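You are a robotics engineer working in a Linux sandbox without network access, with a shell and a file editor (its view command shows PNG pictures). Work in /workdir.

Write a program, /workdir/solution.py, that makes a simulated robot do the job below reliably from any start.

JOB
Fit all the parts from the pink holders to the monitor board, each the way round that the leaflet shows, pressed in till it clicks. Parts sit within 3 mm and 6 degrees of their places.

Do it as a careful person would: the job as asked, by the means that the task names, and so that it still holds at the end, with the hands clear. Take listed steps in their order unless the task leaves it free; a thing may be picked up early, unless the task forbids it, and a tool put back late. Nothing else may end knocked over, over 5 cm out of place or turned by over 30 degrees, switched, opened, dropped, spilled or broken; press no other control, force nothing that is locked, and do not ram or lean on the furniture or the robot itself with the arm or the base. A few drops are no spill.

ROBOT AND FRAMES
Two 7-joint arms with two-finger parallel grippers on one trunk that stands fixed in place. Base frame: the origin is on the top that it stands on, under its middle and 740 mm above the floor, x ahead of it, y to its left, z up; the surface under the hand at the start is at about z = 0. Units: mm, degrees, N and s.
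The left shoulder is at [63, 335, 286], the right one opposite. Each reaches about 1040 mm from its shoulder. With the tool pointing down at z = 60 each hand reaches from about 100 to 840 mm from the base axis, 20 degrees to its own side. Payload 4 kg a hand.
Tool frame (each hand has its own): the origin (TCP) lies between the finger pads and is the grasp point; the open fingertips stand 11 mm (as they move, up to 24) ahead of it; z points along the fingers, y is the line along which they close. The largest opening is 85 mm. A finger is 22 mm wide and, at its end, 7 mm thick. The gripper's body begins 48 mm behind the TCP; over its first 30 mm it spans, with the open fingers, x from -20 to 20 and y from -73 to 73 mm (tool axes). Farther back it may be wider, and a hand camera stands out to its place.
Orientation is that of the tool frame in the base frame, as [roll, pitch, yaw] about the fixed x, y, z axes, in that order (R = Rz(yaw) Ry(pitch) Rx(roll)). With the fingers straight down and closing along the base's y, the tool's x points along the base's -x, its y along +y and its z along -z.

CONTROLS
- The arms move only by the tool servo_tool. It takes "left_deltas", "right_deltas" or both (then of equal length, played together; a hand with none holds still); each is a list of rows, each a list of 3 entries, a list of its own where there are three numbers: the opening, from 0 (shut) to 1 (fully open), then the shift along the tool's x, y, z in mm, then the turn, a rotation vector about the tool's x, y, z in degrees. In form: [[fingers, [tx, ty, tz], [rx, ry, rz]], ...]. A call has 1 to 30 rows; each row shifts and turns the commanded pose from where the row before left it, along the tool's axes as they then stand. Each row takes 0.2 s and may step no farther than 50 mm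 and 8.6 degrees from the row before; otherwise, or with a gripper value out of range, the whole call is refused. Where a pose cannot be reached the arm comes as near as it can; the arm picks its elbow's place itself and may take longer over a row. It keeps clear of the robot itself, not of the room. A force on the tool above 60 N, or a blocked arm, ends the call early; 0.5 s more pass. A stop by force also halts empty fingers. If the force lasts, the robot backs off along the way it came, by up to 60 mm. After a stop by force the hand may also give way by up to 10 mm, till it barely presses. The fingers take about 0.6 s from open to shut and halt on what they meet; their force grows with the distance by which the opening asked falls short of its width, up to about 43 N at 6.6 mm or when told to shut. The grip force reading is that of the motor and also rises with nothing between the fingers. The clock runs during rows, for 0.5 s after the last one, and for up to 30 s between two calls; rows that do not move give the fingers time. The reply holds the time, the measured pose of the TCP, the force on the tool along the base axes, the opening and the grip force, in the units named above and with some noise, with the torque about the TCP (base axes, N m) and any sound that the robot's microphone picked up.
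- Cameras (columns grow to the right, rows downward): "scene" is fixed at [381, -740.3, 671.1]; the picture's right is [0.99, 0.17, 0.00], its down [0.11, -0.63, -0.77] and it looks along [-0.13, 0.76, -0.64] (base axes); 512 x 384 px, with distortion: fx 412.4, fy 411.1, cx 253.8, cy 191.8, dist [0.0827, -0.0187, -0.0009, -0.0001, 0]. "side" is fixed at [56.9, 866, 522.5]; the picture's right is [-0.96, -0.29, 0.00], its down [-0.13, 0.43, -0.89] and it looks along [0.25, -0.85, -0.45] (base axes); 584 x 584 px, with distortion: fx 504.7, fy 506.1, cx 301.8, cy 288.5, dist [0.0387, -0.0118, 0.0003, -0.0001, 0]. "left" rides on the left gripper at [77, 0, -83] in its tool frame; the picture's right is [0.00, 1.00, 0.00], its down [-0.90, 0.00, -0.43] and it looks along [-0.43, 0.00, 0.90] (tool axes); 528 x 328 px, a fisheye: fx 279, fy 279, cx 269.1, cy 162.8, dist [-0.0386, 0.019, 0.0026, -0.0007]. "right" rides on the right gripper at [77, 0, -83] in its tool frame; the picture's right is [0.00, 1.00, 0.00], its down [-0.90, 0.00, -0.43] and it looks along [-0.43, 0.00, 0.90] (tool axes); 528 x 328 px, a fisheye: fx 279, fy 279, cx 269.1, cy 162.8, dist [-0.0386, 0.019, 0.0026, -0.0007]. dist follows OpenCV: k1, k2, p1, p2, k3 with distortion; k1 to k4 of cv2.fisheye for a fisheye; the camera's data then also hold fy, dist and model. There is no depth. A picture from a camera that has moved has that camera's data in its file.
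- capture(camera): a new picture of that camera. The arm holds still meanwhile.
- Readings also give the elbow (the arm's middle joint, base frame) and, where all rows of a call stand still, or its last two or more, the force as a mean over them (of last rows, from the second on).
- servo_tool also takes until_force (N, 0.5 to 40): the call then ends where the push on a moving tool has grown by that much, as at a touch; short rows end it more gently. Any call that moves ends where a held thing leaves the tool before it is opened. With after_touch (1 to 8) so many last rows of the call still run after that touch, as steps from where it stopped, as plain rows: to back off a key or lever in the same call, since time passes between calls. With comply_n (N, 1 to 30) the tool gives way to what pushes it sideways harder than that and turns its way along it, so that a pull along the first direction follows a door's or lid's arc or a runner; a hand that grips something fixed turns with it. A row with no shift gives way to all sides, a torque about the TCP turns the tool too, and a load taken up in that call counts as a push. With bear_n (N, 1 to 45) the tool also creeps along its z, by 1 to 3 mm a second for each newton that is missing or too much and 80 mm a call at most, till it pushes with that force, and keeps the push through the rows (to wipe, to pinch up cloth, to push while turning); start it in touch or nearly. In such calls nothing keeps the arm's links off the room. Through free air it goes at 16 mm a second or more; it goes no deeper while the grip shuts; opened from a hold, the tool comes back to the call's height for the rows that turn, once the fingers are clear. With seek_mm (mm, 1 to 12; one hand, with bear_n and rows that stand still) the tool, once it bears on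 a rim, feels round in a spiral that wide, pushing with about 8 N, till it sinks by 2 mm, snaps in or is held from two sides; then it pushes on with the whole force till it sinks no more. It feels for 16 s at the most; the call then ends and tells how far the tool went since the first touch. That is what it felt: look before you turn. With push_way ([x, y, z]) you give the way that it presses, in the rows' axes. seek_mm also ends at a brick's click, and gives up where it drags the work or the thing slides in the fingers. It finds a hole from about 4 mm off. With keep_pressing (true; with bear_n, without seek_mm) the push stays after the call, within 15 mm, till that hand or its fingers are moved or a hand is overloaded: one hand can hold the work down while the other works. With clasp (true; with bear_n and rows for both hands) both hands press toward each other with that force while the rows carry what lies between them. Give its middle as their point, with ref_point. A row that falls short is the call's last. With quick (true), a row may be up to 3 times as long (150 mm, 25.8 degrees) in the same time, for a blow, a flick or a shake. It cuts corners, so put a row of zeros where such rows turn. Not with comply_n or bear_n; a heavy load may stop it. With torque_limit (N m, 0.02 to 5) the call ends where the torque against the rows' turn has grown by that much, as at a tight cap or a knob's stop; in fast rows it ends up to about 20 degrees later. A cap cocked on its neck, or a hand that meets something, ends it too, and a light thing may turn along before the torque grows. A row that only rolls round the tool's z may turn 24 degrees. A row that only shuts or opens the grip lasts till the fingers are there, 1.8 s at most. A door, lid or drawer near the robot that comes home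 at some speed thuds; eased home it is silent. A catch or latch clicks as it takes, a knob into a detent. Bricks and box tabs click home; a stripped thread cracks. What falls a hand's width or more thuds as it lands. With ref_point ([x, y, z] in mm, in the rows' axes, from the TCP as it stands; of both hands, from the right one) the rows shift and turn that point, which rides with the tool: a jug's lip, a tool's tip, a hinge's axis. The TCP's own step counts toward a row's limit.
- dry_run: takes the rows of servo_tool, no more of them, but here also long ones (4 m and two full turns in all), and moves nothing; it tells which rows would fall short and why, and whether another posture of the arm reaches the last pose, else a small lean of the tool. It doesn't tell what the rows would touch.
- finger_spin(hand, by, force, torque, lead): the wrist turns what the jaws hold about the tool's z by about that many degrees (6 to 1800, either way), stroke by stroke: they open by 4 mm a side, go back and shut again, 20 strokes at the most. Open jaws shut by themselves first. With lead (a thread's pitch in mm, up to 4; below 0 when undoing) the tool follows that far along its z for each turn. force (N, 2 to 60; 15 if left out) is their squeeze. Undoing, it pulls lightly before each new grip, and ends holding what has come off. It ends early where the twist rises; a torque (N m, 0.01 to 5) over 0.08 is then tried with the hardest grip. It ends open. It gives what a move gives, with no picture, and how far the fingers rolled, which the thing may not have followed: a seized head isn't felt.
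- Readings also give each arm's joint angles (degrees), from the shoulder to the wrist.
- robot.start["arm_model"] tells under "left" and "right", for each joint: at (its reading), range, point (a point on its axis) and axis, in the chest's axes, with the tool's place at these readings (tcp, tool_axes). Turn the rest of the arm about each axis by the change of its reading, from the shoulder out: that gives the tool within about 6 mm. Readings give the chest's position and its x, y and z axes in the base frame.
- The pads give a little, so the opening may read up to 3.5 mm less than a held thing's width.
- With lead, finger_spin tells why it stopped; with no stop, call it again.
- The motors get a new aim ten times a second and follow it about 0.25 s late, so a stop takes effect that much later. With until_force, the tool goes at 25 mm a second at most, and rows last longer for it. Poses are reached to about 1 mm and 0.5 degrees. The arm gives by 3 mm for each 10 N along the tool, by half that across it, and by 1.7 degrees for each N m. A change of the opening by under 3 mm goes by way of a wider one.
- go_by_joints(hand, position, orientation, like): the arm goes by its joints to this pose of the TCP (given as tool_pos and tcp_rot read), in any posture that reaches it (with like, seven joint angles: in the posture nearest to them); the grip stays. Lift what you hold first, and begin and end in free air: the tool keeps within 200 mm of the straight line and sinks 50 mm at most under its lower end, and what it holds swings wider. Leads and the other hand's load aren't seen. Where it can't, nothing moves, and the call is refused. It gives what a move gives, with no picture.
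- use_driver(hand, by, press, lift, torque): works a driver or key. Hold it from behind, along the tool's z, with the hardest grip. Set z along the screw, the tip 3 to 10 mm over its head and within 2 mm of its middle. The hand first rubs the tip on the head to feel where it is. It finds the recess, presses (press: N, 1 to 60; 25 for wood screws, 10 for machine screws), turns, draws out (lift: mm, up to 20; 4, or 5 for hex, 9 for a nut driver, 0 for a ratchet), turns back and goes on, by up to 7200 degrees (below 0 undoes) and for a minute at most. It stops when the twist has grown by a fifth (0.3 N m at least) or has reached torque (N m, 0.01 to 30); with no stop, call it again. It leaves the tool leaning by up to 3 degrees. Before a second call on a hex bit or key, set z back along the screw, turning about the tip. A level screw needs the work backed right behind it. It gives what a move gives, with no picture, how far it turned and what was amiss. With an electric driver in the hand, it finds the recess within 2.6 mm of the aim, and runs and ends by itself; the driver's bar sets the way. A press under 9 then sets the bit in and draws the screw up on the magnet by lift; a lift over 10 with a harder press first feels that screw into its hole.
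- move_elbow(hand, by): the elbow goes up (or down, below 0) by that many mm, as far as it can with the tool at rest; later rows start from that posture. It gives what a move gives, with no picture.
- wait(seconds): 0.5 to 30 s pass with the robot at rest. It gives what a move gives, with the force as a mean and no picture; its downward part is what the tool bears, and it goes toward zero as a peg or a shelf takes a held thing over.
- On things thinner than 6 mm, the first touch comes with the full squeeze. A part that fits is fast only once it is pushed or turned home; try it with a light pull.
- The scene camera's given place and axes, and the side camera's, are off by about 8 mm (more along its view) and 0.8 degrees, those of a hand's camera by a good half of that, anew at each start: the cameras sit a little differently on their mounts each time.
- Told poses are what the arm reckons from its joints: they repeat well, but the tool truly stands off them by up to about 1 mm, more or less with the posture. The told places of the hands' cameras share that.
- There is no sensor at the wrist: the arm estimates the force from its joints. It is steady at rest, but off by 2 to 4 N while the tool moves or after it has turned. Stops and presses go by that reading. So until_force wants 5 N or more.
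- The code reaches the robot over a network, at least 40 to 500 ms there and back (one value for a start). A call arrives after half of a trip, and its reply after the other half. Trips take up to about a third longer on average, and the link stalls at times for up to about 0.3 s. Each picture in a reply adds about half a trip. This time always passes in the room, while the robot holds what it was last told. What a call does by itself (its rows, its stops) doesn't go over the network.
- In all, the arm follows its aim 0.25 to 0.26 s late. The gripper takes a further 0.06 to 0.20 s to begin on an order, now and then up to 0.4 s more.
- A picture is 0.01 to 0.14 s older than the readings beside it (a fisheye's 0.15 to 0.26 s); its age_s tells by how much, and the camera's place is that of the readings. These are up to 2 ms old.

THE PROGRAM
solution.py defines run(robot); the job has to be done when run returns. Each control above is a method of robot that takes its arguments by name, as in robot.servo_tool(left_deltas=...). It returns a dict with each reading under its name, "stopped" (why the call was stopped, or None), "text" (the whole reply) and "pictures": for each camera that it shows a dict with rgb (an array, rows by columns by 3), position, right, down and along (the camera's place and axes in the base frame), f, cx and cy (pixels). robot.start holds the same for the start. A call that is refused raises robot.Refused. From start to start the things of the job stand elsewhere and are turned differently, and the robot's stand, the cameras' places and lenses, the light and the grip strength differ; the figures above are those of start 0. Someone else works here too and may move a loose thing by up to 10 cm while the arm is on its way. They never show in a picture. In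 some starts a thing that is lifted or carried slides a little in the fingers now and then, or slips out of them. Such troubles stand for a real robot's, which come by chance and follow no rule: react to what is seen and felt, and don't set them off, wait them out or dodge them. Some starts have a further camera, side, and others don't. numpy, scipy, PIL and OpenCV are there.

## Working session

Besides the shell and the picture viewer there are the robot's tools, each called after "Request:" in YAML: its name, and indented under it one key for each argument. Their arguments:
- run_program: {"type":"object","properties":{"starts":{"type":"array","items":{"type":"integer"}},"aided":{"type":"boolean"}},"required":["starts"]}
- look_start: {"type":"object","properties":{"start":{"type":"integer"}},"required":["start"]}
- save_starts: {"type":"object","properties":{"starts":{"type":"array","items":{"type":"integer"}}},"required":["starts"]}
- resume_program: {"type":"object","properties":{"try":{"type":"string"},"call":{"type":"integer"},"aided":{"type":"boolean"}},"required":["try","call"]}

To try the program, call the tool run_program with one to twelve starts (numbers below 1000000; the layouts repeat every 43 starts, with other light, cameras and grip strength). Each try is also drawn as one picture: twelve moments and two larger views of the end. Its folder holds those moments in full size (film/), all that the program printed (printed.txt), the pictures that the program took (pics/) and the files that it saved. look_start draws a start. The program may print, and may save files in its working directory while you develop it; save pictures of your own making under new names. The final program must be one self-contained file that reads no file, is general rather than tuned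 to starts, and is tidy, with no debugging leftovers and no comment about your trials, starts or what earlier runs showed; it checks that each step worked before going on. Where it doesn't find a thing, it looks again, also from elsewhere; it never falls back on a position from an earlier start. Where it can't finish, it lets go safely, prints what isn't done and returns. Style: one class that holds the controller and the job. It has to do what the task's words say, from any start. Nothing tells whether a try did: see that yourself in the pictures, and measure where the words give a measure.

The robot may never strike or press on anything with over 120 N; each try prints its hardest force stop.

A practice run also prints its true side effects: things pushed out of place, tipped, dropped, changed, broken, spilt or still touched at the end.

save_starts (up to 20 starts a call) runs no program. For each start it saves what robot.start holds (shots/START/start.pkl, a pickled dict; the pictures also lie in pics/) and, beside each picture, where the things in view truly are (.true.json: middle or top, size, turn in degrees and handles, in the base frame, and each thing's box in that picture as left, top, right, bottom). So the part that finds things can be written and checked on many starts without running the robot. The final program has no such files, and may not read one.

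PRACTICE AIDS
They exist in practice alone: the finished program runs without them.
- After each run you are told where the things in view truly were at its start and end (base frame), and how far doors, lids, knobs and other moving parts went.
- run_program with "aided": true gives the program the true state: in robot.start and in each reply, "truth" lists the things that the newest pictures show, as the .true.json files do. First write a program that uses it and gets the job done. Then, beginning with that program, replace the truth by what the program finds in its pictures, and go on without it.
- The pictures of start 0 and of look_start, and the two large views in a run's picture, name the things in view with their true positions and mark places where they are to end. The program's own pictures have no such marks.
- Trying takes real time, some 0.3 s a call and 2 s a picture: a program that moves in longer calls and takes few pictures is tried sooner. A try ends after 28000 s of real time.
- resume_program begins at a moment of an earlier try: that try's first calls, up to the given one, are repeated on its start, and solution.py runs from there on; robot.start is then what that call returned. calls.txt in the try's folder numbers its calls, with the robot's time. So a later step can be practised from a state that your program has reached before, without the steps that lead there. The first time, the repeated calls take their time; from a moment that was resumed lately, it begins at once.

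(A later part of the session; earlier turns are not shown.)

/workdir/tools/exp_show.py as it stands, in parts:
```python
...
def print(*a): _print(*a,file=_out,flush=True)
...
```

View /workdir/view/m.png

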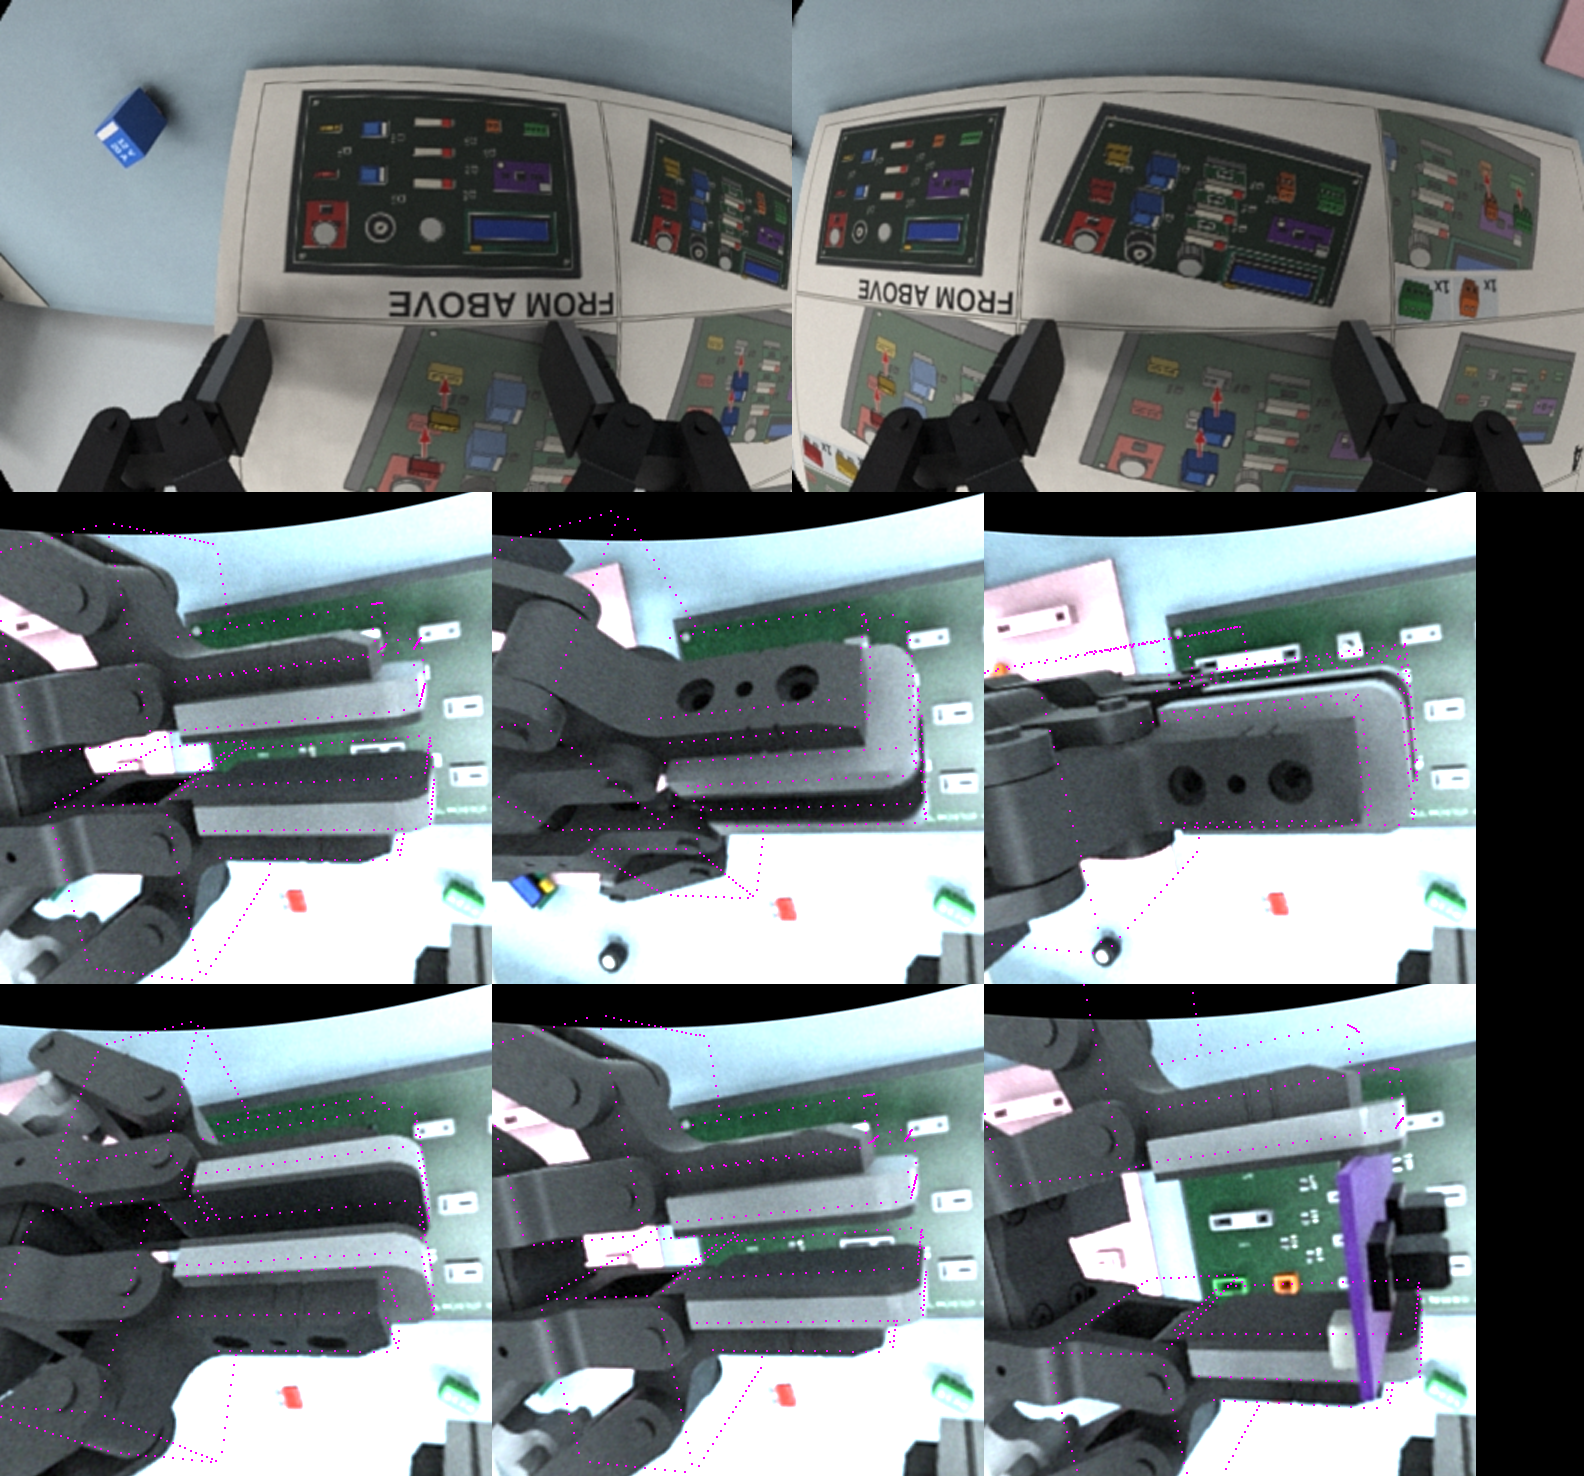

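```bash
cd /workdir; df -h . | tail -1; du -sh runs; ls runs/014_start5/pics | head -4; head -5 runs/014_start5/calls.txt | cut -c1-200; python3 - <<'E'
import pickle,cv2,glob,numpy as np,json
L=pickle.load(open('/workdir/runs/014_start5/log.pkl','rb'))
f=sorted(glob.glob('/workdir/runs/014_start5/pics/*.png'))
print(len(f),len(L),f[:6])
for g in f[:6]:
    im=cv2.imread(g)[:,:,::-1]
    print(g,im.shape==L[0][1]['rgb'].shape and np.abs(im.astype(int)-L[0][1]['rgb']).max())
print({k:v for k,v in L[0][1].items() if k!='rgb'})
E
```

```text
/dev/vda        252G  2.3G   79G   3% /
399M	runs
000_left.json
000_left.png
000_right.json
000_right.png
1 4.8 s go_by_joints
2 15.9 s go_by_joints
3 17.1 s go_by_joints
4 18.4 s wait
5 18.5 s capture
55 52 ['/workdir/runs/014_start5/pics/000_left.png', '/workdir/runs/014_start5/pics/000_right.png', '/workdir/runs/014_start5/pics/000_scene.png', '/workdir/runs/014_start5/pics/000_side.png', '/workdir/runs/014_start5/pics/006_left.png', '/workdir/runs/014_start5/pics/010_left.png']
/workdir/runs/014_start5/pics/000_left.png 233
/workdir/runs/014_start5/pics/000_right.png 193
/workdir/runs/014_start5/pics/000_scene.png False
/workdir/runs/014_start5/pics/000_side.png False
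/workdir/runs/014_start5/pics/006_left.png 0
/workdir/runs/014_start5/pics/010_left.png 222
{'position': array([230.1, 505.9, 343.4]), 'right': array([ 1.e+00,  1.e-04, -5.e-04]), 'down': array([ 3.000e-04, -9.004e-01,  4.351e-01]), 'along': array([-4.000e-04, -4.350e-01, -9.004e-01]), 'f': 279.0, 'cx': 269.1, 'cy': 162.8, 'fy': 279.0, 'dist': array([-0.0386,  0.019 ,  0.0026, -0.0007]), 'model': 'fisheye', 'age_s': 0.195}
```

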